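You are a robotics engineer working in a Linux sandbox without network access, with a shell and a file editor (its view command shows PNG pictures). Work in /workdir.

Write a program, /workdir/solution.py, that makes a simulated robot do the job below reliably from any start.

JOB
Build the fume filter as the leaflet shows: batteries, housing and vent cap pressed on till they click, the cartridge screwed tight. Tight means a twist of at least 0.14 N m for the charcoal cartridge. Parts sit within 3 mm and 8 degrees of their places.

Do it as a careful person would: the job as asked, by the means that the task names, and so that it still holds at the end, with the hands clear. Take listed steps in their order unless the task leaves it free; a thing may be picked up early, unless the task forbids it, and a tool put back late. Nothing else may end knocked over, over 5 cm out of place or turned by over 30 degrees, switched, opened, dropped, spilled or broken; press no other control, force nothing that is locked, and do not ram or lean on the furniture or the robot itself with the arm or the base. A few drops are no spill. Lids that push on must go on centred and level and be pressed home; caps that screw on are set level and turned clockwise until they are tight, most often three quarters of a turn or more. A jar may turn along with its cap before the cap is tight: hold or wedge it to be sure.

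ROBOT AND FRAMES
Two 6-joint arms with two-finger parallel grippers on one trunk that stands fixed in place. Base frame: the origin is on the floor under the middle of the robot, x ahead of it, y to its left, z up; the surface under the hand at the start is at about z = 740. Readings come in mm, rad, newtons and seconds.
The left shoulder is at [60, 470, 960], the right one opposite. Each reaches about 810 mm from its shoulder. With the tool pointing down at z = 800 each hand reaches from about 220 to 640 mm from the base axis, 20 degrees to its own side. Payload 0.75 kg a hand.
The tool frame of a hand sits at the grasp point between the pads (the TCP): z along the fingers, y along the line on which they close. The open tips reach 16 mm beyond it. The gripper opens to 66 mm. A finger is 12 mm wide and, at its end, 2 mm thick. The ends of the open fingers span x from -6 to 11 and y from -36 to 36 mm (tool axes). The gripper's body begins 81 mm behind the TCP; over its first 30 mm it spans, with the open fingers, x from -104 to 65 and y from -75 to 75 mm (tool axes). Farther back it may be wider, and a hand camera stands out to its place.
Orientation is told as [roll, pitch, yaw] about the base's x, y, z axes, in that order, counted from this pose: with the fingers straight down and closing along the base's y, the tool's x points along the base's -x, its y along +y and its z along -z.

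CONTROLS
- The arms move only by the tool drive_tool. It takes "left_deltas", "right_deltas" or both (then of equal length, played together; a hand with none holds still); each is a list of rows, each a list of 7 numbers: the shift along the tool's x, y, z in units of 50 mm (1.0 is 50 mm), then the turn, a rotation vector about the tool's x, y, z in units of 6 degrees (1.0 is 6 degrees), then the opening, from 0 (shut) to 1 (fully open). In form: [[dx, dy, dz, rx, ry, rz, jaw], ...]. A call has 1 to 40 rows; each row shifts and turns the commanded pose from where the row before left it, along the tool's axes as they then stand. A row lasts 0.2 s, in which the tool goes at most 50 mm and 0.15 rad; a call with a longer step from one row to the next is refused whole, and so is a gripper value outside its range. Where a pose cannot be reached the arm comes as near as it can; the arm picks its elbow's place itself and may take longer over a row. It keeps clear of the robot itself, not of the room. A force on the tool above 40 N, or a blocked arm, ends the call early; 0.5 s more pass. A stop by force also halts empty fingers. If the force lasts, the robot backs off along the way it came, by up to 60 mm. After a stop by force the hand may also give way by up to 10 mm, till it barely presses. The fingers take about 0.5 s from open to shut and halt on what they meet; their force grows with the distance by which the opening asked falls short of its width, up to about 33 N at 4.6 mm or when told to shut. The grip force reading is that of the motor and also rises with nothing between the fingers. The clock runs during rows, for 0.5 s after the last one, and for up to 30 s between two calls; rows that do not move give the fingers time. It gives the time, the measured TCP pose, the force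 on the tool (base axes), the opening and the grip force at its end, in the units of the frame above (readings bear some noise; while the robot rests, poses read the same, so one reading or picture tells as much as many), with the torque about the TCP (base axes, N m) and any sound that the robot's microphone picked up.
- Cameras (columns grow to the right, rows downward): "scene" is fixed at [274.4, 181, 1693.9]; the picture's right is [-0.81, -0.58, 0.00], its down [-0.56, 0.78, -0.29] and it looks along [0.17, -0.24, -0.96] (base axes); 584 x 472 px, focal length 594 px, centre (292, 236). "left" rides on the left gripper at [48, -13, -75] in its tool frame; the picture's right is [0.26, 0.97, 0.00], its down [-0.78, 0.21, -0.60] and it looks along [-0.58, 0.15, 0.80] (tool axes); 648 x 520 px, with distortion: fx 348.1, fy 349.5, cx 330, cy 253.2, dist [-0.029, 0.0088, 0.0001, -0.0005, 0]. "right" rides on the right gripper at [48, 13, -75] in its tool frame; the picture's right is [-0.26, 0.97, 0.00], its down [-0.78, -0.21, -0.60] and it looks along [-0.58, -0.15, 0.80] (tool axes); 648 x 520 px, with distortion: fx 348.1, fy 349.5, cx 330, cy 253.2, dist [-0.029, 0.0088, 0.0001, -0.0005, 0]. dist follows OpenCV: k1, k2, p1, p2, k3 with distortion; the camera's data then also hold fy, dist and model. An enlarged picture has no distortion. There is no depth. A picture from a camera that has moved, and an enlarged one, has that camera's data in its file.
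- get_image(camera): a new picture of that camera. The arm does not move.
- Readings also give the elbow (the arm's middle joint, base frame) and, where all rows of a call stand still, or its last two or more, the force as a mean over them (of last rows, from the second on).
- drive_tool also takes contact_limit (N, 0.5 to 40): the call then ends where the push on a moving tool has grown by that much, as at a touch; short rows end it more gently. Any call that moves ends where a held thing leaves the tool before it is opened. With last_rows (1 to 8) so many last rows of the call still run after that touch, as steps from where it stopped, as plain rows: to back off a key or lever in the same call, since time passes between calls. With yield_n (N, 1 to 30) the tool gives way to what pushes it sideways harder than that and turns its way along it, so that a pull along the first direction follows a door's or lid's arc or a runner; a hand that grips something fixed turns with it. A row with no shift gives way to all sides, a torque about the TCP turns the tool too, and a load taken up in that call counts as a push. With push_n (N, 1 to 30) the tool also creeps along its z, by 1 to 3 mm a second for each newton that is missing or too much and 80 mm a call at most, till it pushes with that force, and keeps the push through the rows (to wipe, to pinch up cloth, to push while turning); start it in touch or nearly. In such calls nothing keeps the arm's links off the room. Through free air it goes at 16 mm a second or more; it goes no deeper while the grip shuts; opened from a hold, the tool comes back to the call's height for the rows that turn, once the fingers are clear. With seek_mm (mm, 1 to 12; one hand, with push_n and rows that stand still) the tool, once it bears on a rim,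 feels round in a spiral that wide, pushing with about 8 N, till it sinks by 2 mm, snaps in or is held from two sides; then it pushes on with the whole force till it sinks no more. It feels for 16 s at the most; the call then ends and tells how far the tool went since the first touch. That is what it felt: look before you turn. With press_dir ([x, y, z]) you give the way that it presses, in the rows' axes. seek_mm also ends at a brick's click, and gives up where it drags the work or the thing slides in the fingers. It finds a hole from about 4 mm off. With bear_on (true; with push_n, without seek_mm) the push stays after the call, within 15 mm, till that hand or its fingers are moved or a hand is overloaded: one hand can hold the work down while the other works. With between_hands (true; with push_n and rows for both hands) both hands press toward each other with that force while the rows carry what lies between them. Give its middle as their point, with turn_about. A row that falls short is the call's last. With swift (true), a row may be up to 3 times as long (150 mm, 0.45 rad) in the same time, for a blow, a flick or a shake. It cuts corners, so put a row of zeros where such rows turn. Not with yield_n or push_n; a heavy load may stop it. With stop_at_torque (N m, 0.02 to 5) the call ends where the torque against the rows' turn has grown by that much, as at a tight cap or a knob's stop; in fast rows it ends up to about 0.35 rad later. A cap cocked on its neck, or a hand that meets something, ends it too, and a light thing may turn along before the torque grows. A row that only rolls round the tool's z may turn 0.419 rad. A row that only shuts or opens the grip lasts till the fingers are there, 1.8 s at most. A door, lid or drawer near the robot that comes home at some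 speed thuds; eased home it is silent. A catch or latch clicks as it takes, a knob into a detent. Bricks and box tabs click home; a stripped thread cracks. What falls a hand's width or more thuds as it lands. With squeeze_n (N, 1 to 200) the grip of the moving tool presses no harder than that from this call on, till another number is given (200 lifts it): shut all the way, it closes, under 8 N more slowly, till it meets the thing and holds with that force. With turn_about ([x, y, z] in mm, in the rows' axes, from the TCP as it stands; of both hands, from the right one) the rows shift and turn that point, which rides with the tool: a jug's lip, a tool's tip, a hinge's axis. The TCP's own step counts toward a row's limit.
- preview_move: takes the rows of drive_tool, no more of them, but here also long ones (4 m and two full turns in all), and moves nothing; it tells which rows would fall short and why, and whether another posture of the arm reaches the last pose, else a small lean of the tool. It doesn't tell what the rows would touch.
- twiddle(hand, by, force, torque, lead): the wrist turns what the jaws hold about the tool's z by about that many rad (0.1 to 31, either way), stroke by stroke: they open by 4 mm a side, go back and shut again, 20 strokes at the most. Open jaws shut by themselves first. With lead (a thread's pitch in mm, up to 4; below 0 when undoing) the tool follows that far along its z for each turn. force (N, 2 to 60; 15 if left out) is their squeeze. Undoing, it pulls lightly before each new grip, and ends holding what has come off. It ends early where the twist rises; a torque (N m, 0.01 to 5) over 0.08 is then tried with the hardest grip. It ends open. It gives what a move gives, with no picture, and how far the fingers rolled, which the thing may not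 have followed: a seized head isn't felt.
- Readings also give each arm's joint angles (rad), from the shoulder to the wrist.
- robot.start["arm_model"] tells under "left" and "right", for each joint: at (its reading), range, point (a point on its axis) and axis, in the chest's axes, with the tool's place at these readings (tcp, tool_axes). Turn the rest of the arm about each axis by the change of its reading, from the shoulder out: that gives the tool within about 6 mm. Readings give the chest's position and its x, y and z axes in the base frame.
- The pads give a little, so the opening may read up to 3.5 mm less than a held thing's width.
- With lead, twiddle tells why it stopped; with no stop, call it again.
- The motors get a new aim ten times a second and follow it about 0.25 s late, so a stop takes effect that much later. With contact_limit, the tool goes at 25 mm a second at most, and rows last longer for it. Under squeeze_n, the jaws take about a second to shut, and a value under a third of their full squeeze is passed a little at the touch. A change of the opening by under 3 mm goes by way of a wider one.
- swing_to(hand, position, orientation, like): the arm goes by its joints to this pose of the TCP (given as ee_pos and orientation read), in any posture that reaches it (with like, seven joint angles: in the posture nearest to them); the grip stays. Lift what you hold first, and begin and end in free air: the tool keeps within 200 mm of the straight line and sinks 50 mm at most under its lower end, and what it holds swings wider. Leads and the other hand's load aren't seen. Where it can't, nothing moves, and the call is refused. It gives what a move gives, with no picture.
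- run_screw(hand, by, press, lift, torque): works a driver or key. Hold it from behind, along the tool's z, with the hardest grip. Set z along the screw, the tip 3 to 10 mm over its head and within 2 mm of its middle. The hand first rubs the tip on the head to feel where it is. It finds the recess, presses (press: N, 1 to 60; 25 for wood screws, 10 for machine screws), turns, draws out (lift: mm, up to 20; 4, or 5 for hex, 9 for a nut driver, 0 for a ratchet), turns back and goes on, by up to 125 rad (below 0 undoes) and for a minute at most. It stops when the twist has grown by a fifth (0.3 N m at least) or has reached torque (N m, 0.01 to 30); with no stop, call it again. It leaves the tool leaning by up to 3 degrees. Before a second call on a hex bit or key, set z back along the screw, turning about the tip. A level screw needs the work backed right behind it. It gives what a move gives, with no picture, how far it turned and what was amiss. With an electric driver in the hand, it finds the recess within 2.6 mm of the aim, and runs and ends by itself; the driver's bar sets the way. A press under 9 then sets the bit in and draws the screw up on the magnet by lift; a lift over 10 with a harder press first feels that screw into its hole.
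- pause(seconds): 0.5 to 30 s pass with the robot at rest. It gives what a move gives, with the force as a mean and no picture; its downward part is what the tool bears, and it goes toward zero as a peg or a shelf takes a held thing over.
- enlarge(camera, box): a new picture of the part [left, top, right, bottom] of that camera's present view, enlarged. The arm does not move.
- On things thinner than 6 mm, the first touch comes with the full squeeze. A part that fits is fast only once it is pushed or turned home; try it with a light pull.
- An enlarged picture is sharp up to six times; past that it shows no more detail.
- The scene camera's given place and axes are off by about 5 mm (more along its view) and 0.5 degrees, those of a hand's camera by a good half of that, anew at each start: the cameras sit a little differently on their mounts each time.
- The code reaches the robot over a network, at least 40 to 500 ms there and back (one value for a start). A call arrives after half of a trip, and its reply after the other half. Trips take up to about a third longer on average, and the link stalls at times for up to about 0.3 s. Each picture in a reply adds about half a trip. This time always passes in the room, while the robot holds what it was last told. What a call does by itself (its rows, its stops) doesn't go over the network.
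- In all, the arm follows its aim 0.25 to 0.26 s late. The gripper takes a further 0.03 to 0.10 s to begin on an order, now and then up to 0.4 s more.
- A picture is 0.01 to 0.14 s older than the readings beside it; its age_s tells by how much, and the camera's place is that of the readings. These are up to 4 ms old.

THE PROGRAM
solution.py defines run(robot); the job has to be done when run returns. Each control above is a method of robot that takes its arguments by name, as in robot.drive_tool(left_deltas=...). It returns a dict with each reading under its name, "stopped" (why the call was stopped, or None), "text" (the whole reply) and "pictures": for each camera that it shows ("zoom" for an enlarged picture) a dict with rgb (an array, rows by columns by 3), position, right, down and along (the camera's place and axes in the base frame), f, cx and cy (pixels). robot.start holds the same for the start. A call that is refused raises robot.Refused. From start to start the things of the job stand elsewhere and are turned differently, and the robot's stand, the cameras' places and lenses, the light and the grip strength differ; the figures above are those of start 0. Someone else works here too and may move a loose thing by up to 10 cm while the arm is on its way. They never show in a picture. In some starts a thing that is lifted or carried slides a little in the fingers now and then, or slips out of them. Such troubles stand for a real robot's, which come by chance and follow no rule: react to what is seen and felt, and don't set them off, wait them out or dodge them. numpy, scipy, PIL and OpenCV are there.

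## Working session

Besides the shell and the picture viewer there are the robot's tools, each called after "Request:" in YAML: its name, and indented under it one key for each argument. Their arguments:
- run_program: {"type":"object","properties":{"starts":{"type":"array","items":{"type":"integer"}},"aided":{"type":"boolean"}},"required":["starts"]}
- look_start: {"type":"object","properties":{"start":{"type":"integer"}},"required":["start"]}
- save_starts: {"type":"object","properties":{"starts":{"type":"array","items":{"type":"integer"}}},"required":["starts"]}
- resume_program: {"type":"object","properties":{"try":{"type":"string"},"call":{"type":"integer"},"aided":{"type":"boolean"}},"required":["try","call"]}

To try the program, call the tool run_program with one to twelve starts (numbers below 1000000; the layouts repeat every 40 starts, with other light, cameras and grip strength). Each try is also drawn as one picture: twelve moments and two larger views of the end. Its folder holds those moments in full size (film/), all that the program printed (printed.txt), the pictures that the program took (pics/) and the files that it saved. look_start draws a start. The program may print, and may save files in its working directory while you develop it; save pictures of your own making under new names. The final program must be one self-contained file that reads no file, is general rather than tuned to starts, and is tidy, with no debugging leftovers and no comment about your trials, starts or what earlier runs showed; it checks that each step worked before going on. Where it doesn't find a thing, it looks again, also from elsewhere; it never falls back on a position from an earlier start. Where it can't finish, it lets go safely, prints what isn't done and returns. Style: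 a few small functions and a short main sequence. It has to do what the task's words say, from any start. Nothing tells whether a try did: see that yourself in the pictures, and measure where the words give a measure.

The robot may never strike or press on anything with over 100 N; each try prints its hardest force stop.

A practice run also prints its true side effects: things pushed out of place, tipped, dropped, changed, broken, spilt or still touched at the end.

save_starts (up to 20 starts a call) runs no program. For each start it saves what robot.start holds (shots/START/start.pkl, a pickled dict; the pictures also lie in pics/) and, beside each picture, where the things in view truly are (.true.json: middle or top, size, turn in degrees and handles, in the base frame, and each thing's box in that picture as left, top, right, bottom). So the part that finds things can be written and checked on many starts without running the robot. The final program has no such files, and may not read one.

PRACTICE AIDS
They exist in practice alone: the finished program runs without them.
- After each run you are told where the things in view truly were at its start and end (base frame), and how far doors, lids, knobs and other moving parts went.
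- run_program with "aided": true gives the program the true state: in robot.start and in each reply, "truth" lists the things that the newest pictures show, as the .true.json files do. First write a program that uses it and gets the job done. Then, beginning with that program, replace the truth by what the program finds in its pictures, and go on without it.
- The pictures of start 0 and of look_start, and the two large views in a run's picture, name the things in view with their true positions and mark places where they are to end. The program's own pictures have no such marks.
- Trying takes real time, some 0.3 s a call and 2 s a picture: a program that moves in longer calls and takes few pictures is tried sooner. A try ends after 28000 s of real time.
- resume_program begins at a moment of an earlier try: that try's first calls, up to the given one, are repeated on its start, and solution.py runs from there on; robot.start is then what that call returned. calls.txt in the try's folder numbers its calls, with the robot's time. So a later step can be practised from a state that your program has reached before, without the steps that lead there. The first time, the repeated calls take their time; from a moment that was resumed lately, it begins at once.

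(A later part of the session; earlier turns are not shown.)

```bash
cd /workdir; cat src/a_geom.py src/b_parts.py src/h_job.py
```

```text
"""Builds the fume filter: fan, batteries, housing, cartridge, dust filter and vent cap.

The scene camera maps the parts. Every grasp and every placement is then steered by the hand's
camera, which fits the outlines of known shapes. Lengths are in mm; poses are 4 x 4 matrices.
"""
import contextlib
import copy
import functools
import itertools
from typing import NamedTuple

import cv2
import numpy as np
from scipy.spatial import ConvexHull
from scipy.spatial.transform import Rotation

TABLE = 740.0
BENCH = np.array([(180, 690), (-370, 420)])  # the span in x and y where the parts are looked for
TIGHT = 0.14  # N m
HANDS = ("left", "right")
DOWN = np.diag([-1.0, 1.0, -1.0])
deg = np.radians


class Trouble(Exception):
    """A step did not go as it should."""


# ---------------------------------------------------------------- poses

def pose(place=(0, 0, 0), axes=np.eye(3)):
    T = np.eye(4)
    T[:3, :3], T[:3, 3] = axes, place
    return T


def turn(vector):
    return Rotation.from_rotvec(vector).as_matrix()


def turn_of(axes):
    return Rotation.from_matrix(axes[:3, :3]).as_rotvec()


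def shift(x=0, y=0, z=0):
    return pose((x, y, z))


def spin(angle):
    return pose(axes=turn((0, 0, angle)))


def flat(x, y, yaw, z=TABLE):
    return shift(x, y, z) @ spin(yaw)


def inv(T):
    return pose(-T[:3, :3].T @ T[:3, 3], T[:3, :3].T)


def apply(T, points):
    return np.asarray(points) @ T[:3, :3].T + T[:3, 3]


def twist(T):
    return np.r_[T[:3, 3], turn_of(T)]


def untwist(v):
    return pose(v[:3], turn(v[3:]))


def yaw_of(T):
    return np.arctan2(T[1, 0] - T[0, 1], T[0, 0] + T[1, 1])


def tilt_of(T):
    return np.arccos(np.clip(T[2, 2], -1, 1))


def norm(v):
    return np.linalg.norm(v, axis=-1)


def between(A, B, share):
    return pose(A[:3, 3] + share * (B[:3, 3] - A[:3, 3]), A[:3, :3] @ turn(share * turn_of(inv(A) @ B)))


# ---------------------------------------------------------------- shapes

# What a piece has more of than its surroundings, as weights on log red, green and blue.
DARK, LIGHT = (-0.33, -0.33, -0.33), (0.6, 0.4, 0.0)
GREEN, BLUE, WARM, GOLD = (-0.9, 1.4, -0.5), (-1.0, 0.0, 1.0), (0.8, 0.0, -0.8), (0.9, -0.2, -0.5)
PALE, GREY, PLAIN = (0.6, -0.2, 0.3), (1.0, 0.1, -0.85), (0.0, 0.0, 0.0)


class Piece:
    """A convex piece of a thing. Its outline is looked for by its tint; a solid one hides others."""

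    def __init__(self, points, tint=PLAIN, solid=True):
        self.points, self.tint, self.solid = np.asarray(points, float), np.array(tint), solid
        hull = ConvexHull(self.points)
        self.planes = np.unique(hull.equations.round(5), axis=0)
        face = np.repeat(np.arange(len(hull.simplices)), 3)
        other = hull.neighbors.ravel()
        ends = np.stack([np.roll(hull.simplices, k, 1).ravel() for k in (1, 2)], 1)
        self.ends = ends[face < other]
        self.faces = hull.equations[face[face < other]], hull.equations[other[face < other]]

    def moved(self, T):
        return Piece(apply(T, self.points), self.tint, self.solid)

    def outline(self, eye, spacing):
        """Points along the outline as seen from the eye, each with the ways that are outward and along."""
        front = [f[:, :3] @ eye + f[:, 3] > 0 for f in self.faces]
        ends = self.ends[front[0] != front[1]]
        a, b = self.points[ends[:, 0]], self.points[ends[:, 1]]
        run = np.r_[0, np.cumsum(norm(b - a))]
        at = np.arange(spacing / 2, run[-1], spacing)
        k = np.searchsorted(run, at) - 1
        share = (at - run[k]) / (run[k + 1] - run[k])
        points = a[k] + share[:, None] * (b - a)[k]
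        out = np.cross(points - eye, (b - a)[k])
        out *= (np.sign(np.sum(out * (points - self.points.mean(0)), 1)) / norm(out))[:, None]
        return points, out, (b - a)[k] / norm(b - a)[k, None]

    def hides(self, eye, points, margin):
        start = self.planes[:, :3] @ eye + self.planes[:, 3] - margin
        rate = (points - eye) @ self.planes[:, :3].T
        t = -start / np.where(np.abs(rate) < 1e-9, 1e-9, rate)
        enter = np.where(rate <= -1e-9, t, 0).max(1).clip(0)
        return enter < np.where(rate > -1e-9, t, 1).min(1).clip(None, 1)


def oblong(sx, sy, z, corner=0.0):
    arcs = [(0.0,)] * 4 if not corner else [deg(90 * k + np.array([0, 22.5, 45, 67.5, 90])) for k in range(4)]
    return [(i * (sx / 2 - corner) + corner * np.cos(a), j * (sy / 2 - corner) + corner * np.sin(a), z)
            for (i, j), arc in zip(((1, 1), (-1, 1), (-1, -1), (1, -1)), arcs) for a in arc]


def ring(radius, z):
    return [(radius * np.cos(a), radius * np.sin(a), z) for a in deg(np.arange(0, 360, 10))]


def block(sx, sy, z0, z1, tint=PLAIN, at=np.eye(4), bevel=0.0, corner=0.0):
    points = oblong(sx, sy, z0, corner) + oblong(sx, sy, z1 - bevel, corner)
    if bevel:
        points += oblong(sx - 2 * bevel, sy - 2 * bevel, z1, corner)
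    return Piece(apply(at, points), tint)


def drum(radius, z0, z1, tint=PLAIN, bevel=0.0):
    return Piece(ring(radius, z0) + ring(radius, z1 - bevel) + (ring(radius - bevel, z1) if bevel else []), tint)


def patch(sx, sy, tint, at):
    return Piece(apply(at, oblong(sx, sy, 0) + oblong(sx, sy, 0.05)), tint, solid=False)


def disc(radius, z, tint):
    return Piece(ring(radius, z) + ring(radius, z + 0.05), tint, solid=False)


# ---------------------------------------------------------------- the parts, each with its origin under its middle

def chassis_shape():
    pieces = [block(152, 68, 0, 9.5), patch(151, 67.2, GREY, shift(z=9.7))]
    for end in (spin(0), spin(np.pi)):
        pieces += [patch(30, 38, GREEN, end @ shift(45, 0, 10.1)),
                   block(6.8, 21.8, 10, 17, GOLD, end @ shift(45), bevel=1.3),
                   block(3.9, 49.1, 10, 20.7, DARK, end @ shift(64.7), bevel=1.6)]
    return pieces + [block(2.85, 29.7, 10, 15.8, DARK, spin(k * np.pi / 2) @ shift(22), bevel=1) for k in range(4)]


def housing_shape():
    upright = pose(axes=turn((np.pi / 2, 0, 0)))
    grille = [patch(n, 1.95, DARK, shift(0, 4 * k, 39)) for k, n in zip(range(-2, 3), (18, 24, 25, 24, 18))]
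    vents = [patch(1.95, 15, DARK, spin(a) @ shift(6 * k, -28, 15) @ upright) for k in range(-5, 6) for a in (0, np.pi)]
    tops = [patch(140, 56, LIGHT, shift(z=30.2)), disc(14.9, 38.95, LIGHT)]
    return [block(140, 56, 0, 30.2, LIGHT), drum(16, 30, 38.9, bevel=1.2)] + tops + grille + vents


def cap_shape():
    return [drum(25, 0, 25, WARM)] + [patch(13, 2, DARK, spin(k * np.pi / 8) @ shift(14.5, 0, 25)) for k in range(16)]


def finger_shape(opening):
    tip = [(x, y, 16.0) for x in (-1.42, 8.92) for y in (0.06, 0.66)]
    root = [(x, y, -30.0) for x in (-17.56, 17.61) for y in (4.44, 22.49)]
    knuckle = [(x, y, z) for x, z in ((-17.6, -29), (21, -27), (33, -44), (34, -80), (-36, -80)) for y in (4.4, 36)]
    return [Piece((np.array(points) + (0, opening / 2, 0)) * (1, side, 1), tint)
            for points, tint in ((tip + root, DARK), (knuckle, PLAIN)) for side in (1, -1)]


SHAPES = {
    "chassis": chassis_shape(),
    "fan": [block(40, 40, 1.5, 20, DARK, corner=3.3), disc(18.6, 20, (-1, 0, 0.3)), disc(8.4, 20, (0, 0.4, 0.6))],
    "battery": [block(26, 40, 0, 21.8, GREEN, bevel=0.65, corner=3.3), patch(22, 12, PALE, shift(z=21.8))],
    "housing": housing_shape(),
    "cartridge": [drum(25, 0, 11.6, DARK), drum(25, 11.6, 38.5, WARM), drum(25, 38.5, 50, DARK, 0.8), drum(21.2, 50, 56.5, DARK, 1)],
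    "dust filter": [drum(17, 17.8, 20, BLUE, 0.5), drum(16.7, 3, 17.8), drum(17, 1, 3, BLUE)],
    "vent cap": cap_shape(),
}

# The faces that a part shows from above. Here the tint is a colour: log red, green and blue, less the mat's.
WHITE, SKY = (0.48, 0.37, 0.27), (-0.52, -0.23, 0.06)
FACES = {
    "chassis": [patch(152, 68, (-0.06, -0.12, -0.16), shift(z=10)),
                *(patch(30, 38, (-0.62, -0.31, -0.66), shift(x, 0, 10.1)) for x in (-45, 45))],
    "fan": [patch(42, 42, (-0.8, -0.78, -0.72), shift(z=20)), disc(8.4, 20, SKY)],
    "battery": [patch(26, 40, (-0.41, 0.08, -0.4), shift(z=22)), patch(22, 12, WHITE, shift(z=22))],
    "housing": [patch(140, 56, WHITE, shift(z=30.2))],
    "cartridge": [disc(25, 52, (-0.7, -0.79, -0.85))],
    "dust filter": [disc(17, 20, SKY)],
    "vent cap": [disc(25, 25, (0.42, -0.16, -0.75))],
}
# A part that has fallen over shows the colour of its first face, but for these: the length and the colour of what they show.
FLANKS = {"fan": (40, (-0.57, -0.66, -0.72)), "cartridge": (27, (0.3, 0.05, -0.87)), "dust filter": (15, WHITE)}


# ---------------------------------------------------------------- what the hand's camera tells

# How far a thing may lie from where it is expected, in mm and rad.
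UNSEEN = (12, 12, 12, 0.05, 0.05, 0.1)   # at first sight
PERCHED = (12, 12, 15, 0.2, 0.2, 0.2)    # at first sight, on the assembly
ROUGH = (12, 12, 5, 0.025, 0.025, 0.05)  # with the arm's slack known
CLOSE = (2, 2, 2, 0.01, 0.01, 0.015)     # from one look to the next
SPUN = (3, 3, 2, 0.01, 0.01, 0.2)        # when it may have turned along with the cartridge


def sight(arm, view, thing, blockers, spread):
    """Find a thing on the table near where the map has it, and correct the map and the arm's slack by it."""
    guess, wide, perched = inv(view.pose) @ thing.pose, spread in (UNSEEN, ROUGH), thing.pose[2, 3] > TABLE + 1
    spread = PERCHED if perched and wide else spread
    T, score = search(view, thing.pieces, guess, spread, blockers, *((90, 0.9) if wide else (24, 0.62)))
    if thing.name == "vent cap" and thing.posture == UPRIGHT:
        T, score = best_fit(view, thing.pieces, [T @ spin(deg(a)) for a in (0, -7.5, 7.5)], guess, spread[:5] + (1,), blockers)
    DEBUG_draw(view, [(thing.pieces, T, blockers)], "see " + thing.name)  #D
    if score < (0.47 if wide else 0.25):
        raise Trouble(f"the {thing.name} is not where it was")
    seen = view.pose @ T
    if perched:
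        print("      perched", thing.name, "%.2f" % score, show(seen))  #D
        thing.pose = seen
        return
    turned = thing.radius < 50 or spread == SPUN or abs(yaw_of(inv(thing.pose) @ seen)) > deg(15)  # else the map's turn is the surer
    before = thing.pose  #D
    yaw = yaw_of(seen if turned else thing.pose)
    place = arm.tool[:2, 3] - (spin(yaw) @ inv(T) @ inv(arm.mount))[:2, 3]
    thing.pose = flat(*(place + 0.6 * wide * (thing.pose[:2, 3] - place)), yaw)
    arm.fix(thing.pose @ inv(T) @ inv(arm.mount))
    print("      sight", thing.name, "%.2f" % score, "moved", show(inv(before) @ thing.pose), "slack", show(pose(*arm.slack)))  #D


def in_hand(arm, view):
    """See where the held part now sits between the fingers. It can slide along the pads and turn about the line they close on."""
    thing, pads = arm.load.thing, inv(arm.hold) @ shift(z=PADS)
    axes = np.array([twist(pads @ untwist(v) @ inv(pads)) for v in np.eye(6) * 1e-3]).T * 1e3
    own = np.diag([0, 0, 0, 0, 0, 0.01 * (thing.kind.sides == ROUND)])
    tight, wide = (axes @ np.diag(np.square([mm, across, mm, 0.006, rad, 0.006])) @ axes.T + own
                   for mm, across, rad in ((0.7, 0.3, 0.015), (6, 1.2, 0.2)))
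    guess, blockers = inv(arm.mount) @ arm.hold, [arm.fingers()]
    T, score = refine(view, thing.pieces, guess, guess, tight, blockers, (4, 3, 2, 2))
    if score < 0.92:
        other = search(view, thing.pieces, guess, wide, blockers, 40, 0.62)
        T, score = other if other[1] > np.clip(0.72, score + 0.1, score + 0.2) else (T, score)
    DEBUG_draw(view, [(thing.pieces, T, blockers)], "held " + thing.name)  #D
    print("      held", thing.name, "%.2f" % score, "change", show(inv(guess) @ T), "width", arm.width)  #D
    if score < 0.3 or arm.width < 15:
        raise Trouble(f"the {thing.name} is not in the hand")
    arm.hold = arm.mount @ T


def lie(arm, part, base, seat):
    """How the part that was mounted last lies to its seat."""
    view = arm.view()
    sight(arm, view, base, [arm.fingers(), (part.pieces, inv(view.pose) @ base.pose @ seat, 4.0)], SPUN)
    camera = inv(arm.tool @ arm.mount)
    guess, blockers = camera @ base.pose @ seat, [arm.fingers(), (base.pieces[:-len(part.pieces)], camera @ base.pose, -0.5)]
    starts = [guess @ shift(z=z) for z in (0, 3, 6)]
    starts += [slid for start in starts for slid in slide(view, part.pieces, start, 24, blockers)]
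    T, score = best_fit(view, part.pieces, starts, guess, [2, 2, 4, 0.04, 0.04, 0.04], blockers, reaches=(6, 4, 3, 2))
    DEBUG_draw(view, [(part.pieces, T, blockers)], "lie " + part.name)  #D
    print("      lie", part.name, "%.2f" % score, show(inv(guess) @ T))  #D
    if score < 0.3:
        raise Trouble(f"the {part.name} is not on its seat")
    return inv(guess) @ T


def within(error, millimetres, degrees):
    return norm(error[:2, 3]) < millimetres and norm(turn_of(error)) < deg(degrees)


def seated(part, error, millimetres, degrees):
    return error[2, 3] < part.kind.inside and within(error, millimetres, degrees)


# ---------------------------------------------------------------- taking and placing

SEARCH = ((0, 0), (0, 0), (-1.3, 0), (1.3, 0), (0, -1.3), (0, 1.3))  # where a seat is tried for, in turn
LIGHT_GRIP = 7  # N: too light to pull the housing off by the cartridge


def bulk(arm):
    """Points on the hand and on what it holds, in the tool's frame."""
    return np.vstack([hand_points(OPEN), *([apply(arm.hold, arm.load.thing.hull)] if arm.load else [])])


def carry(arm, goal, things):
    """Lift the hand over what stands along its way, go to above the goal, and come down to it."""
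    points = bulk(arm)
    if norm(goal[:2, 3] - arm.tool[:2, 3]) < 25 and norm(turn_of(inv(goal) @ arm.tool)) < 0.2:
        return arm.move(goal)
    way = [arm.chain.tool(q) for q in arm.arc(goal)]
    trace, hang = np.array([T[:2, 3] for T in way]), max(T[2, 3] - apply(T, points)[:, 2].min() for T in [*way, arm.tool, goal])
    top = max([TABLE] + [thing.pose[2, 3] + thing.top for thing in things if norm(trace - thing.pose[:2, 3]).min() < thing.radius + 100])
    start, end = (shift(z=max(top + 25 + hang - T[2, 3], 0)) @ T for T in (arm.tool, goal))
    if norm(start[:3, 3] - arm.tool[:3, 3]) > 1:
        arm.move(start, 20)
    arm.travel(arm.arc(end))
    if norm(end[:3, 3] - goal[:3, 3]) > 1:
        arm.move(goal, 20)


def reach(grasp, others):
    """Bring the open fingers around a thing, or down on its ledge. Returns the thing's pose in the tool's frame."""
    arm, thing, grip = grasp.arm, grasp.thing, grasp.grip
    turned, over = inv(thing.pose) @ grasp.start, thing.top - grip.tips + 7

    def goal(rise):
        return shift(z=rise) @ thing.pose @ turned @ inv(grasp.hold)

    arm.jaw = opening_for(grip)
    carry(arm, goal(over) @ shift(z=-30), [thing, *others])
    sight(arm, arm.view(), thing, [arm.fingers()], UNSEEN)
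    for rise in (over, 6 * grip.ledge):
        for _ in range(4):
            arm.move(goal(rise), 8)
            sight(arm, arm.view(), thing, [arm.fingers()], CLOSE)
            error = inv(grasp.hold) @ inv(goal(rise)) @ arm.tool @ grasp.hold
            print("    reach", thing.name, rise, show(error))  #D
            if within(error, 2, 2) and (rise or abs(error[2, 3]) < 2.5):
                break
        if not within(error, 6, 6):
            raise Trouble(f"the hand cannot get at the {thing.name}")
    if grip.ledge:
        arm.follow(arm.line(goal(-2), 3), relax=False)
    return untwist(twist(inv(arm.tool) @ goal(0)) * (1, 0, 1, 0, 1, 0)) @ grasp.hold


def take_hold(grasp, others):
    arm, hold = grasp.arm, reach(grasp, others)
    if grasp.grip.ledge:
        arm.rest()
    arm.grip(0)
    print("    gripped", arm.width, arm.reply[arm.hand + "_grasp_force"])  #D
    if abs(arm.width + 1.2 - grasp.grip.width) > grasp.grip.play:
        raise Trouble(f"the fingers missed the {grasp.thing.name}")
    return hold


def pick(grasp, others):
    """Take a part from the table."""
    arm = grasp.arm
    arm.hold, arm.load = take_hold(grasp, others), grasp._replace(cost=0)
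    arm.move(shift(z=15) @ arm.tool)
    in_hand(arm, arm.view())


def can_level(arm, place, others, base=None):
    """Whether the hand can still bring its part level to a place, the way the part has slid in the fingers."""
    return (tilt_of(inv(arm.load.hold) @ arm.hold) < deg(6)
            or easiest(arm.load._replace(hold=arm.hold), place, others, base, sides=1)[1] is not None)


def let_go(arm):
    arm.rest()
    arm.grip(arm.width + 9)


def withdraw(arm):
    arm.load = None
    arm.move(shift(z=45) @ arm.tool)


def drag(grasp, others):
    """Slide a thing along the mat: the assembly, which is too heavy to lift, or a part that lies too far out for a proper grip."""
    take_hold(grasp, others)
    grasp.arm.follow(grasp.arm.line(shift(*(grasp.end - grasp.start)[:2, 3]) @ grasp.arm.tool, 6))
    print("    dragged", grasp.arm.reply[grasp.arm.hand + "_contact_force"], grasp.arm.width)  #D
    let_go(grasp.arm)
    withdraw(grasp.arm)


def set_down(arm, spot, others):
    """Stand the held part on the mat."""
    thing = arm.load.thing

    def foot(tool):
        return apply(tool @ arm.hold, thing.hull)[:, 2].min() - TABLE

    def goal(rise):
        tool = spot @ inv(arm.hold if can_level(arm, spot, others) else arm.load.hold)
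        return shift(z=rise - foot(tool)) @ tool

    carry(arm, goal(12), others)
    with contextlib.suppress(Trouble):
        in_hand(arm, arm.view())
    arm.move(goal(7))
    arm.follow(arm.line(goal(-4), 4), relax=False)
    stands = arm.tool @ arm.hold
    print("    set down", show(inv(spot) @ stands), arm.reply[arm.hand + "_contact_force"])  #D
    if foot(arm.tool) > 13:
        raise Trouble(f"something lies where the {thing.name} was to stand")
    thing.pose = flat(*stands[:2, 3], yaw_of(stands))
    let_go(arm)
    withdraw(arm)


def relocate(grasp, others):
    """Take a part to another spot on the mat, turning it a quarter toward upright if that is the plan."""
    arm = grasp.arm
    pick(grasp, others)
    if grasp.rights:
        posture, step = grasp.thing.turned_back()
        grasp.thing.lay(posture)
        arm.hold, arm.load = arm.hold @ step, arm.load._replace(hold=grasp.hold @ step)
    set_down(arm, grasp.end, others)


def look(arm, base, spread=CLOSE):
    """Take one picture of the held part and, unless it hides that, of the assembly."""
    view, thing = arm.view(), arm.load.thing
    in_hand(arm, view)
    if spread != CLOSE or not thing.kind.hides:
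        sight(arm, view, base, [arm.fingers(), (thing.pieces, inv(arm.mount) @ arm.hold, 1.0)], spread)


def rehearse(grasp, base, seat, others):
    """Look at a seat with the empty hand, from where it will hold the part. Returns the assembly's pose and the arm's slack there."""
    arm = grasp.arm
    arm.jaw = OPEN
    for rise, spread in ((45, UNSEEN), (4, CLOSE), (4, CLOSE)):
        carry(arm, shift(z=grasp.thing.kind.entry + rise) @ base.pose @ seat @ inv(grasp.hold), [base, *others])
        sight(arm, arm.view(), base, [arm.fingers()], spread)
    return base.pose, arm.slack


def vantage(arm, goal, base, others):
    """The pose near a goal from which the camera learns most about the assembly, past the fingers and the held part."""
    blockers = [arm.fingers(), (arm.load.thing.pieces, inv(arm.mount) @ arm.hold, 6.0)]
    points = np.vstack([bulk(arm), apply(arm.hold, arm.load.thing.rim - (0, 0, 5))])

    def worth(tool):
        q, T = arm.joints(tool), inv(tool @ arm.mount) @ base.pose
        room = min([25] + [other.gap(apply(tool, points)) for other in others])
        outline = Outline(arm.lens, base.pieces, T, blockers, 8.0)
        if room < 20 or q[2] < 0.55 or np.minimum(q - LOW, HIGH - q).min() < 0.05 or len(outline.points) < 12:
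            return -np.inf
        J = leverage(arm.lens, outline, T)[arm.lens.shows(outline.pixels, 30)] * ROUGH
        return np.linalg.slogdet(J.T @ J / 16 + np.eye(6))[1] - norm(tool[:3, 3] - goal[:3, 3]) / 25

    heading = spin(yaw_of(goal @ pose(axes=DOWN)))
    offsets = itertools.product((50, 30, 10), (0, 25, -25, -50), (0, -30, 30, -55, 55, -80, 80))
    return max((shift(*apply(heading, (x, y, z))) @ goal for z, x, y in offsets), key=worth)


def over_seat(arm, base, seat, others, rise):
    """The tool's pose that has the held part level, so far above its seat."""
    if not can_level(arm, base.pose @ seat, others, base):
        raise Trouble(f"the {arm.load.thing.name} has slid too far in the fingers")
    return shift(z=rise) @ base.pose @ seat @ inv(arm.hold)


def bring_over(arm, base, seat, others, rehearsed):
    """Carry the held part to above its seat, with a look at the assembly on the way."""
    rise = max(base.top - seat[2, 3], arm.load.thing.kind.entry) + 8
    base.pose, arm.slack = rehearsed or (base.pose, arm.slack)
    carry(arm, vantage(arm, over_seat(arm, base, seat, others, rise), base, others), [base, *others])
    expected = inv(arm.tool) @ base.pose
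    look(arm, base, ROUGH)
    print("    check" if rehearsed else "    seen", show(inv(expected) @ inv(arm.tool) @ base.pose))  #D
    if rehearsed and within(inv(expected) @ inv(arm.tool) @ base.pose, 4, 2.2):
        base.pose, arm.slack = rehearsed
    carry(arm, over_seat(arm, base, seat, others, rise), others)


def line_up(arm, base, seat, others):
    """Bring the held part to just above its seat."""
    for _ in range(7):
        arm.move(over_seat(arm, base, seat, others, arm.load.thing.kind.entry + 4), 8)
        look(arm, base)
        error = inv(base.pose @ seat) @ arm.tool @ arm.hold
        print("    line_up", show(error))  #D
        if within(error, 0.8, 1.2):
            break
    if not within(error, 4, 4):
        raise Trouble(f"the {arm.load.thing.name} cannot be lined up with its seat")


def holds_fast(arm, pull):
    """Try to lift the held part by so many mm, which the soft joints make a light pull. Returns whether it stayed."""
    height = arm.read[2, 3]
    arm.follow(arm.line(shift(z=pull) @ arm.tool))
    print("    PULL", arm.read[2, 3] - height, arm.reply[arm.hand + "_contact_force"])  #D
    return arm.read[2, 3] < height + 0.45 * pull


def insert(arm, base, seat, others):
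    """Lower the held part into its seat and, if it is one to be pressed, press it till it clicks. Returns whether it latched."""
    snaps, thing, kind = arm.snaps, arm.load.thing, arm.load.thing.kind
    for offset in SEARCH:
        line_up(arm, base, seat @ shift(*offset), others)
        if thing.name == "cartridge":
            arm.grip(0, LIGHT_GRIP)
        arm.follow(arm.line(over_seat(arm, base, seat @ shift(*offset), others, kind.sinks), 2.5), relax=False)
        if thing.name == "vent cap":
            arm.rest()  # a click during the picture would go unheard
        if arm.snaps > snaps:
            return True
        look(arm, base)
        error = inv(base.pose @ seat) @ arm.tool @ arm.hold
        print("    DOWN", thing.name, show(error), arm.reply[arm.hand + "_contact_force"])  #D
        if not kind.press and seated(thing, error, 2.5, 4):
            return False
        pressed = kind.press and seated(thing, error, 4, 3)
        if pressed and arm.press(kind.press) or holds_fast(arm, kind.entry + 8) and pressed:
            return True
        print("    MISSED")  #D
    raise Trouble(f"the {thing.name} does not go in")


# ---------------------------------------------------------------- screwing the cartridge on

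def wind(arm, q, angle):
    """Command the wrist to turn on clockwise from the angles q, which follow. Returns the twist that it then feels."""
    start = q.copy()
    q[5] += angle * arm.chain.sense
    if not arm.command([(start + q) / 2, q, q]):
        raise Trouble("the cartridge could not be turned")
    print(" %.2f" % -np.dot(arm.reply[arm.hand + "_wrist_torque"], arm.read[:3, 2]), end="")  #D
    return -np.dot(arm.reply[arm.hand + "_wrist_torque"], arm.read[:3, 2])


def stroke(arm):
    """Turn the cartridge as far as the wrist goes, bearing down against the joints' friction. Returns whether it ran home."""
    arm.grip(0, LIGHT_GRIP)
    arm.rest()
    q, stiff = arm.pushing(8), 0
    while q[5] * arm.chain.sense < WRIST - 0.8 and stiff < 3:
        stiff = stiff + 1 if wind(arm, q, 0.05 if stiff else 0.3) > TIGHT else 0
    print("  stroke", arm.reply[arm.hand + "_contact_force"], arm.width)  #D
    arm.rest()
    return stiff == 3


def tighten(arm):
    """Give it a last firm twist, pushing down so that the chassis stays. Returns whether the twist was well over tight."""
    arm.grip(0, 18)
    arm.follow(arm.line(shift(z=-2) @ arm.tool, 2), relax=False)
    q, twists = arm.pushing(6), [0.0, 0.0]
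    while len(twists) < 12 and twists[-2] < 2.5 * TIGHT:
        twists = sorted(twists + [wind(arm, q, 0.05)])
    print("  TIGHTEN", ["%.2f" % t for t in twists[-2:]], arm.reply[arm.hand + "_contact_force"], arm.width)  #D
    return twists[-2] > 1.7 * TIGHT


def new_stroke(arm, part, base, seat):
    """Open the hand, turn the wrist back and centre the fingers on the cartridge again."""
    hold = next(holds(part.kind.grips))[2]

    def centred(error):
        place = base.pose @ seat @ shift(*error[:3, 3])
        return place @ spin(yaw_of(inv(place) @ arm.tool @ hold)) @ inv(hold)

    arm.grip(OPEN)
    q = arm.joints(centred(lie(arm, part, base, seat)))
    arm.travel([np.r_[q[:5], a] for a in np.linspace(arm.chain.joints(arm.read)[5], -WRIST * arm.chain.sense, 40)])
    for _ in range(3):
        goal = centred(lie(arm, part, base, seat))
        print("    centre", show(inv(goal) @ arm.tool))  #D
        if within(inv(goal) @ arm.tool, 1.2, 1.5):
            break
        arm.move(goal)


def screw(bench, arm):
    """Screw down the cartridge that the hand is around, till it is tight or the housing's latch is heard to let go."""
    part, seat = Thing("cartridge"), KINDS["cartridge"].seats[0]
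    for _ in range(7):
        if stroke(arm) and not bench.unlatched() and lie(arm, part, bench.base, seat)[2, 3] < 3:
            bench.untight = not tighten(arm)
        if bench.unlatched() or not bench.untight:
            arm.grip(OPEN)
            return withdraw(arm)
        new_stroke(arm, part, bench.base, seat)
    raise Trouble("the cartridge does not tighten")
```

```bash
cd /workdir; cat src/f_plan.py; ls runs/051_start99 | tr '\n' ' '
```

```text
# ---------------------------------------------------------------- the things on the table

class Grip(NamedTuple):
    yaw: float             # of the hand on the part
    width: float           # between the pads
    tips: float            # how high on the part the fingertips end
    ledge: bool = False    # the tips rest on the part
    upright: bool = False  # the hand stands right on the part's axis
    price: float = 0.0
    ahead: float = 0.0     # how far along the part's x the pads lie
    leans: tuple = (0, 8, 16, 24, 32, 40, -10, -20, -30)
    play: float = 3.0      # by how much the width may differ


class Posture(NamedTuple):
    quarters: int = 0  # how many quarter turns a part has tipped over; on its side, its top lies toward x
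    yaw: float = 0.0   # its turn about its own axis before that


class Kind(NamedTuple):
    size: tuple
    sides: int           # in how many turns it looks the same
    grips: tuple         # those that serve to mount it
    spare: tuple = ()    # more that serve to move it about on the mat
    seats: tuple = ()    # where it goes, on the chassis
    entry: float = 0.0   # how far above its seat it rests when it has missed
    inside: float = 0.0  # and how far at the most when it has gone in
    press: float = 0.0   # the most newtons with which it is pressed, still held, till it clicks
    hides: bool = False  # whether it hides its seat from the camera of the hand that holds it
    sinks: float = -1.0  # how far above its seat it is lowered to


ROUND = 16
AROUND = np.arange(8) * np.pi / 8
KINDS = {
    "chassis": Kind((152, 68, 21), 2, (), (Grip(0, 47, 10, True), Grip(np.pi / 2, 47, 10, True))),
    "fan": Kind((40, 40, 20), 4, (Grip(0, 40, 9),), (), (shift(z=10),), 6, 4),
    "battery": Kind((26, 40, 22), 2, (Grip(0, 40, 8), Grip(np.pi / 2, 26, 8, price=1.5)), (),
                    (shift(45, 0, 10.5), shift(-45, 0, 10.5)), 6.5, 5.2, 27),
    "housing": Kind((140, 56, 40), 2, (Grip(0, 56, 10),), tuple(Grip(yaw, 32, 30, True, price=1.5) for yaw in AROUND),
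                    (shift(z=10.5),), 10, 4.5, 33, True),
    "cartridge": Kind((50, 50, 57), ROUND, (Grip(0, 50, 26, upright=True),), (Grip(0, 50, 26),), (shift(z=42.5),),
                      9, 7.5, hides=True, sinks=3.5),
    "dust filter": Kind((34, 34, 20), ROUND, (Grip(0, 34, 11),), (), (shift(z=92.5),), 7, 4),
    "vent cap": Kind((50, 50, 25), ROUND, (Grip(0, 50, 9),), (), (shift(z=92.5),), 7, 5),
}
ON_HOUSING = (Grip(np.pi / 2, 54, 40.7, True),)
ON_CAP = tuple(Grip(yaw, 12, 117.5, True) for yaw in AROUND)
ON_CARTRIDGE = tuple(Grip(yaw, 50, 70, upright=True) for yaw in AROUND)
ANYHOW = tuple(Grip(yaw, 46, 8, leans=(32, 40, 48), play=28) for yaw in (*AROUND, *AROUND + np.pi))  # to pull a small part nearer


UPRIGHT, ON_SIDE, ON_END, UPSIDE_DOWN = Posture(), Posture(1), Posture(1, np.pi / 2), Posture(2)
FALLS = {"fan": (ON_SIDE, UPSIDE_DOWN), "battery": (ON_SIDE, ON_END, UPSIDE_DOWN), "cartridge": (ON_SIDE,),
         "dust filter": (ON_SIDE,), "vent cap": (ON_SIDE, UPSIDE_DOWN)}


class Thing:
    """A part, with the parts that have been mounted on it. Its frame has z up and its origin under its middle, however it lies."""

    def __init__(self, name, at=None, posture=UPRIGHT):
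        self.name, self.pose = name, at
        self.lay(posture)

    def lay(self, posture):
        """Take on the shape, the looks and the grips of a posture."""
        self.posture, self.rest = posture, np.eye(4)
        self.kind, self.pieces, self.faces = KINDS[self.name], SHAPES[self.name], FACES[self.name]
        self.grips = self.kind.grips + self.kind.spare
        if posture != UPRIGHT:
            self.tip_over()
        self.top, self.radius = self.kind.size[2], max(norm(piece.points[:, :2]).max() for piece in self.pieces)
        corners = np.array(oblong(*self.kind.size[:2], 5, self.radius * (self.kind.sides == ROUND)))
        self.rim = np.vstack([*np.linspace(corners, np.roll(corners, 1, 0), 10), corners * (0.5, 0, 1)])
        self.hull = np.vstack([corners * (1, 1, 0), corners * (1, 1, self.top / 5)])

    def tip_over(self):
        """The grips of a fallen part's kind are those with which the hand can turn it a quarter back."""
        axes = turn((0, self.posture.quarters * np.pi / 2, 0)) @ turn((0, 0, self.posture.yaw))
        x, y, z = np.rint(np.abs(axes) @ self.kind.size)
        curved, sides = self.kind.sides == ROUND, self.kind.sides if self.posture == UPSIDE_DOWN else 1
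        length, colour = FLANKS.get(self.name, (x, self.faces[0].tint))
        self.rest = pose((0, 0, z / 2), axes) @ shift(z=-self.kind.size[2] / 2)
        self.pieces = [piece.moved(self.rest) for piece in self.pieces if piece.solid]
        self.faces = [disc(x / 2, z, colour) if sides == ROUND else patch(min(length, x), y, colour, shift(z=0.7 * z if curved else z))]
        self.grips = [Grip(yaw, y, max(z / 2 - 9, 8)) for yaw in (0, np.pi)]
        turners = [Grip(yaw, y, max(z / 2 - 8, 7), ahead=max(15 - x / 2, 0), leans=(lean,)) for yaw, lean in ((0, -40), (np.pi, 50))]
        self.kind = Kind((x, y, z), sides, tuple(turners))

    def turned_back(self):
        """The posture that a fallen part has after a quarter turn back, and the pose of its new frame in the present one."""
        posture = ON_SIDE if self.posture == UPSIDE_DOWN else UPRIGHT
        return posture, self.rest @ inv(Thing(self.name, None, posture).rest)

    def plus(self, part, seat):
        built = copy.copy(self)
        built.pieces = self.pieces + [piece.moved(seat) for piece in part.pieces]
        built.faces = self.faces + [face.moved(seat) for face in part.faces]
        built.top = max(self.top, seat[2, 3] + part.top)
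        if part.name == "battery":
            built.grips = self.grips[:1]
        if part.name == "housing":
            built.grips = [grip._replace(tips=grip.tips + seat[2, 3]) for grip in part.kind.grips]
        return built

    def gap(self, points, most=25.0):
        local = apply(inv(self.pose), points)
        local = local[(local[:, 2] < self.top + most) & (norm(local[:, :2]) < self.radius + most)]
        solid = [p.planes for p in self.pieces if p.solid and len(local)]
        return min([most] + [(local @ planes[:, :3].T + planes[:, 3]).max(1).min() for planes in solid])


class Bench:
    """The arms, the assembly, the parts that are still loose, and how far the work has got."""

    def __init__(self, robot):
        self.robot, self.arms = robot, [Arm(robot, hand) for hand in HANDS]
        self.scene, self.mat = View(robot.start["pictures"]["scene"]), None
        self.steps = [(name, seat) for name, kind in KINDS.items() for seat in kind.seats]
        self.base, self.loose = Thing("chassis"), [Thing(name) for name, _ in self.steps]
        self.untight, self.cap_loose, self.troubles, self.fallen = False, False, 0, set()

    def others(self, *things):
        return [other for other in (self.base, *self.loose) if other not in things and other.pose is not None]

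    def on_mat(self, points):
        return np.abs(points[:, :2] - points[:, :2].clip(*self.mat)).max() < 8 and points[:, 0].min() > 255

    def distances(self, place):
        return sorted(norm(place[:2, 3] - (arm.chain.shoulder + arm.slack.place)[:2]) for arm in self.arms)

    def snaps(self):
        return sum(arm.snaps for arm in self.arms)

    def unlatched(self):
        """Whether the housing's latch was heard to let go."""
        return any(arm.popped for arm in self.arms)

    def relatched(self):
        for arm in self.arms:
            arm.popped = False

    def too_far_to_screw(self):
        needed = self.untight or any(part.name == "cartridge" for part in self.loose)
        return needed and self.distances(self.base.pose)[0] > UPRIGHT_REACH

    def undone(self):
        return (["pressing the housing home"] * self.unlatched() + ["tightening the cartridge"] * self.untight
                + ["mounting the " + name for name, _ in self.steps] + ["pressing the vent cap home"] * self.cap_loose)


# ---------------------------------------------------------------- choosing a hand and a grasp

PADS = 10.0
NO_WAY, STOPOVER = 40.0, 3.0
UPRIGHT_REACH, FAR = 572.0, 660.0  # from the shoulder


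class Grasp(NamedTuple):
    cost: float
    thing: Thing = None
    arm: Arm = None
    grip: Grip = None
    hold: np.ndarray = None   # the part's pose in the tool's frame
    start: np.ndarray = None  # its pose where it is taken and where it is put, each in the turn that suits the arm
    end: np.ndarray = None
    mounts: bool = False      # whether that end is its seat
    rights: bool = False      # whether it is turned a quarter toward upright on the way
    slides: bool = False      # whether it stays on the mat all the way


def cheapest(grasps):
    return min(grasps, key=lambda grasp: grasp.cost, default=Grasp(NO_WAY))


@functools.lru_cache(None)
def hand_points(opening):
    """Points all over the fingers and on the front of the gripper's body, in the tool's frame."""
    points = [(x, y, z) for x in np.linspace(-104, 65, 10) for y in np.linspace(-75, 75, 9) for z in (-81, -111)]
    for z in np.r_[16:-30:-6, -30:-81:-12]:
        low, high, thick = (np.interp(z, (-80, -30, 16), v) for v in ((-36, -18, -1.5), (34, 18, 9), (36, 23, 1)))
        points += [(x, side * (opening / 2 + y), z) for x in np.linspace(low, high, 4) for y in (0, thick) for side in (1, -1)]
    return np.array(points)


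def opening_for(grip):
    return min(grip.width + (12 if grip.ledge else 20), OPEN)


def holds(grips):
    """The ways to hold a part: a price, the grip, and the part's pose in the tool's frame."""
    for grip in grips:
        for lean in deg((0,) if grip.upright else grip.leans):
            height = grip.tips + (16 - PADS) * np.cos(lean) + 5.2 * abs(np.sin(lean))
            pads = flat(grip.ahead, 0, grip.yaw, height) @ pose(axes=turn((0, -lean, 0)) @ DOWN)
            tool = pads @ shift(0 if grip.upright else -3.75, 0, -PADS)
            yield grip.price + (lean / 0.45) ** 2 + 0.5 * (lean < 0), grip, inv(tool)


def strain(arm, tool):
    """How awkward it is for the arm to have the tool here, and somewhat higher."""
    price = 0.0
    for q in (arm.joints(tool), arm.joints(shift(z=55) @ tool)):
        room = np.minimum(q - LOW, HIGH - q).min()
        if q[2] < 0.55 or room < 0.05 or q[4] < 0.3:
            return np.inf
        price += 5 * max(1.15 - q[2], 0) ** 2 + max(0.6 - room, 0) + 20 * max(0.14 - room, 0) + 0.02 * q[5] ** 2
    return price if apply(tool, [(0, 0, -90), (0, 0, -HAND)])[:, 0].min() > 245 else np.inf


def crowding(tool, opening, wall, loose, base):
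    """A price for the hand's coming near the loose things, the assembly or the leaflet that leans back from `wall`."""
    points = apply(tool, hand_points(opening))
    leaflet = np.min(wall + 0.65 * (points[:, 2] - TABLE) - points[:, 0])
    least = min([leaflet, 4 * base.gap(points) + 4 if base else 25] + [thing.gap(points) for thing in loose])
    return np.inf if least < 3 else max(18 - least, 0) ** 2 / 50


def easiest(grasp, place, loose, base=None, limit=NO_WAY, sides=None):
    """Of the turns in which a part looks the same at a place (on the base, or else on the mat), the easiest, with its price."""
    turned = [place @ spin(a) for a in np.linspace(0, 2 * np.pi, sides or grasp.thing.kind.sides, endpoint=False)]
    opening, weight = (grasp.grip.width + 6, 1.5) if base else (opening_for(grasp.grip), 1.0)
    wall = max(555.0, apply(place, grasp.thing.rim)[:, 0].max() + 10)
    best = limit, None
    for price, k in sorted((weight * strain(grasp.arm, T @ inv(grasp.hold)), k) for k, T in enumerate(turned)):
        if price < best[0]:
            price += crowding(turned[k] @ inv(grasp.hold), opening, wall, loose, base)
            best = min(best, (price, turned[k]), key=lambda choice: choice[0])
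    return best


def grasps_at(bench, thing, grips, seat=None):
    """All ways to hold a thing where it lies, or at a seat, the cheapest first."""
    found, base = [], bench.base
    site = (thing.pose, bench.others(thing)) if seat is None else (base.pose @ seat, bench.others(thing, base), base)
    for (price, grip, hold), arm in itertools.product(holds(grips), bench.arms):
        cost, start = easiest(Grasp(0, thing, arm, grip, hold), *site)
        if start is not None:
            found.append(Grasp(price + cost, thing, arm, grip, hold, start))
    return sorted(found, key=lambda grasp: grasp.cost)


def best_to(grasps, place, loose, base=None, limit=NO_WAY):
    """The best of these grasps to take a part on to a place; one without an arm if none stays under the limit."""
    best = Grasp(limit)
    for grasp in grasps:
        if grasp.cost < best.cost:
            cost, end = easiest(grasp, place, loose, base, best.cost - grasp.cost)
            best = best if end is None else grasp._replace(cost=grasp.cost + cost, end=end, mounts=base is not None)
    return best


def free_spots(bench, thing, ghosts=()):
    """Poses for a part on the mat where nothing is in its way, each with the room around it."""
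    turns = {1: 8, 2: 6, 4: 3, ROUND: 1}[thing.kind.sides]
    for x, y, k in itertools.product(range(290, 516, 25), range(-200, 201, 25), range(turns)):
        spot = flat(x, y, 2 * np.pi / thing.kind.sides * k / turns)
        points = apply(spot, thing.rim)
        room = min(other.gap(points, 45) for other in [*bench.others(thing), *ghosts]) if bench.on_mat(points) else 0
        if room > 15:
            yield room, spot


def by_stopover(bench, thing, onward, best):
    """A grasp that takes a part to a spot from which one of the onward grasps can take it, if that is cheaper than `best`."""
    outs, others = grasps_at(bench, thing, thing.grips), bench.others(thing)
    for room, spot in free_spots(bench, thing):
        rest = STOPOVER + (45 - room) / 30 + best_to(onward, spot, others, limit=best.cost - STOPOVER).cost
        first = best_to(outs, spot, others, limit=2 * (best.cost - rest))
        best = first._replace(cost=rest + first.cost / 2) if first.arm else best
    return best


def route(bench, thing, seat):
    """The first grasp on a part's way to its seat, priced for the whole way. It may end at a stopover on the mat."""
    base, grips = bench.base, thing.kind.grips
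    best = best_to(grasps_at(bench, thing, grips), base.pose @ seat, bench.others(thing, base), base)
    return by_stopover(bench, thing, grasps_at(bench, thing, grips, seat)[:6], best) if best.cost > STOPOVER else best


def set_right(bench, thing):
    """A grasp that turns a fallen part a quarter back or, failing that, lays it where that can be done."""
    (posture, step), grips = thing.turned_back(), thing.kind.grips
    turned = Thing(thing.name, None, posture)
    best = to_better_place(bench, turned, [grasp._replace(thing=turned, hold=grasp.hold @ step) for grasp in grasps_at(bench, thing, grips)])
    if best.arm:
        return best._replace(thing=thing, hold=best.hold @ inv(step), rights=True)
    turners = [Grasp(0, thing, arm, grip, hold) for (_, grip, hold), arm in itertools.product(holds(grips), bench.arms)]
    return by_stopover(bench, thing, turners, Grasp(NO_WAY))


def to_better_place(bench, thing, grasps, ghosts=()):
    """Of these grasps, the one that best takes a part to a free spot within easy reach."""
    best = Grasp(2 * NO_WAY)
    for room, spot in free_spots(bench, thing, ghosts):
        near, far = bench.distances(spot)
        remote = (max(near - 535, 0) + 0.5 * (far - 500) + 2 * (45 - room)) / 16
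        grasp = best_to(grasps, spot, bench.others(thing), limit=best.cost - remote)
        best = grasp._replace(cost=grasp.cost + remote) if grasp.arm else best
    return best


def clear_away(bench, parts, ghosts=()):
    """A grasp that takes the first of these parts that can be taken to a better place."""
    for part in parts:
        grasp = to_better_place(bench, part, grasps_at(bench, part, part.grips), ghosts)
        if grasp.arm and norm(grasp.end[:2, 3] - grasp.start[:2, 3]) > 25:
            return grasp
    return Grasp(NO_WAY)


def nearest(bench, thing, place):
    """The loose parts that stand near a thing at a place, the nearest first."""
    gaps = {part: part.gap(apply(place, thing.rim), 100) for part in bench.others(thing, bench.base)}
    return sorted((part for part in gaps if gaps[part] < 80), key=gaps.get)


def lanes(bench, thing, reach, away_from):
    """Straight ways along the mat on which a thing comes within a reach, each with a price and the parts that stand in it."""
    gaps = {other: other.gap(apply(thing.pose, thing.rim)) for other in bench.others(thing)}
    for step in itertools.product(range(-180, 181, 15), repeat=2):
        path = [shift(*point) for point in np.linspace((0, 0), step, 7)[1:]]
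        near, rim = bench.distances(path[-1] @ thing.pose)[0], apply(path[-1] @ thing.pose, thing.rim)
        if near < reach and bench.on_mat(rim) and all(part.gap(rim, 100) > 80 for part in away_from):
            swept = np.vstack([apply(T @ thing.pose, thing.rim) for T in path])
            blockers = [other for other in gaps if other.gap(swept) < min(14, gaps[other] - 1)]
            squeezed = sum(25 - other.gap(rim) for other in gaps if other not in blockers)
            if any(step) and bench.base not in blockers:
                yield (norm(np.array(step)) + 2 * max(near - reach + 25, 0) + 2 * squeezed) / 40 + 8 * len(blockers), path, blockers


def slide_near(bench, thing, grips, reach, away_from=()):
    """A grasp that slides a thing to within a reach of a shoulder, or that first clears its way."""
    ways, grasps = sorted(lanes(bench, thing, reach, away_from), key=lambda way: way[0])[:20], grasps_at(bench, thing, grips)[:8]
    if ways and ways[0][2]:
        return clear_away(bench, ways[0][2], [Thing(thing.name, T @ thing.pose) for T in ways[0][1]])
    best = Grasp(NO_WAY)
    for (price, path, blockers), grasp in itertools.product(ways, grasps):
        if not blockers:
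            price += grasp.cost + max(easiest(grasp, T @ grasp.start, bench.others(thing), sides=1)[0] for T in path)
            best = cheapest([best, grasp._replace(cost=price, end=path[-1] @ grasp.start, slides=True)])
    return best


def options(bench):
    """Grasps that would bring the work on, the most direct first. Those without an arm are none."""
    base = bench.base
    if bench.too_far_to_screw():
        yield slide_near(bench, base, base.grips, UPRIGHT_REACH - 17)
        yield clear_away(bench, nearest(bench, base, base.pose))
        return
    name, seat = bench.steps[0]
    parts = sorted((part for part in bench.loose if part.name == name), key=lambda part: -part.posture.quarters)
    part = parts[0]
    yield cheapest(route(bench, each, seat) for each in parts) if part.posture == UPRIGHT else set_right(bench, part)
    if part.radius < 33 and bench.distances(part.pose)[0] > FAR:
        yield slide_near(bench, part, ANYHOW, FAR - 20)
    yield clear_away(bench, nearest(bench, part, base.pose @ seat if grasps_at(bench, part, part.grips) else part.pose))
    if part in nearest(bench, base, base.pose):
        yield slide_near(bench, base, base.grips, UPRIGHT_REACH - 17, [part])


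def next_grasp(bench):
    """What to take next, and where to."""
    for grasp in options(bench):
        if grasp.arm:
            return grasp
    raise Trouble("there is no way to get at the next part")
c0003.pkl c0019.pkl c0045.pkl c0080.pkl c0107.pkl c0134.pkl calls.txt d001_see_chassis.jpg d002_see_chassis.jpg d003_see_chassis.jpg d004_see_fan.jpg d005_see_fan.jpg d006_see_fan.jpg d007_held_fan.jpg d008_held_fan.jpg d009_see_chassis.jpg d010_held_fan.jpg d011_see_chassis.jpg d012_held_fan.jpg d013_see_chassis.jpg d014_see_chassis.jpg d015_lie_fan.jpg d016_see_battery.jpg d017_see_battery.jpg d018_see_battery.jpg d019_held_battery.jpg d020_held_battery.jpg d021_see_chassis.jpg d022_held_battery.jpg d023_see_chassis.jpg d024_held_battery.jpg d025_see_chassis.jpg d026_held_battery.jpg d027_see_chassis.jpg d028_held_battery.jpg d029_see_chassis.jpg d030_held_battery.jpg d031_see_chassis.jpg d032_see_battery.jpg d033_see_battery.jpg d034_see_battery.jpg d035_held_battery.jpg d036_held_battery.jpg d037_see_chassis.jpg d038_held_battery.jpg d039_see_chassis.jpg d040_held_battery.jpg d041_see_chassis.jpg d042_see_chassis.jpg d043_see_chassis.jpg d044_see_chassis.jpg d045_see_housing.jpg d046_see_housing.jpg d047_see_housing.jpg d048_see_housing.jpg d049_held_housing.jpg d050_see_chassis.jpg d051_see_chassis.jpg d052_see_chassis.jpg d053_see_housing.jpg d054_see_housing.jpg d055_see_housing.jpg d056_see_housing.jpg d057_held_housing.jpg d058_held_housing.jpg d059_see_chassis.jpg e001.pkl e002.pkl e003.pkl e004.pkl e005.pkl e006.pkl e007.pkl e008.pkl e009.pkl e010.pkl e011.pkl e012.pkl e013.pkl e014.pkl e015.pkl e016.pkl e017.pkl e018.pkl e019.pkl e020.pkl e021.pkl e022.pkl e023.pkl e024.pkl e025.pkl e026.pkl e027.pkl e028.pkl e029.pkl e030.pkl e031.pkl e032.pkl e033.pkl e034.pkl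 e035.pkl e036.pkl e037.pkl e038.pkl e039.pkl e040.pkl e041.pkl e042.pkl e043.pkl e044.pkl e045.pkl e046.pkl e047.pkl e048.pkl e049.pkl e050.pkl e051.pkl e052.pkl e053.pkl e054.pkl e055.pkl e056.pkl e057.pkl e058.pkl e059.pkl film film.png log.txt pics printed.txt solution.py z003.jpg z019.jpg z045.jpg z080.jpg z107.jpg z134.jpg z165.jpg z172.jpg z179.jpg z186.jpg z193.jpg z200.jpg z207.jpg z214.jpg z221.jpg z228.jpg z235.jpg 
```

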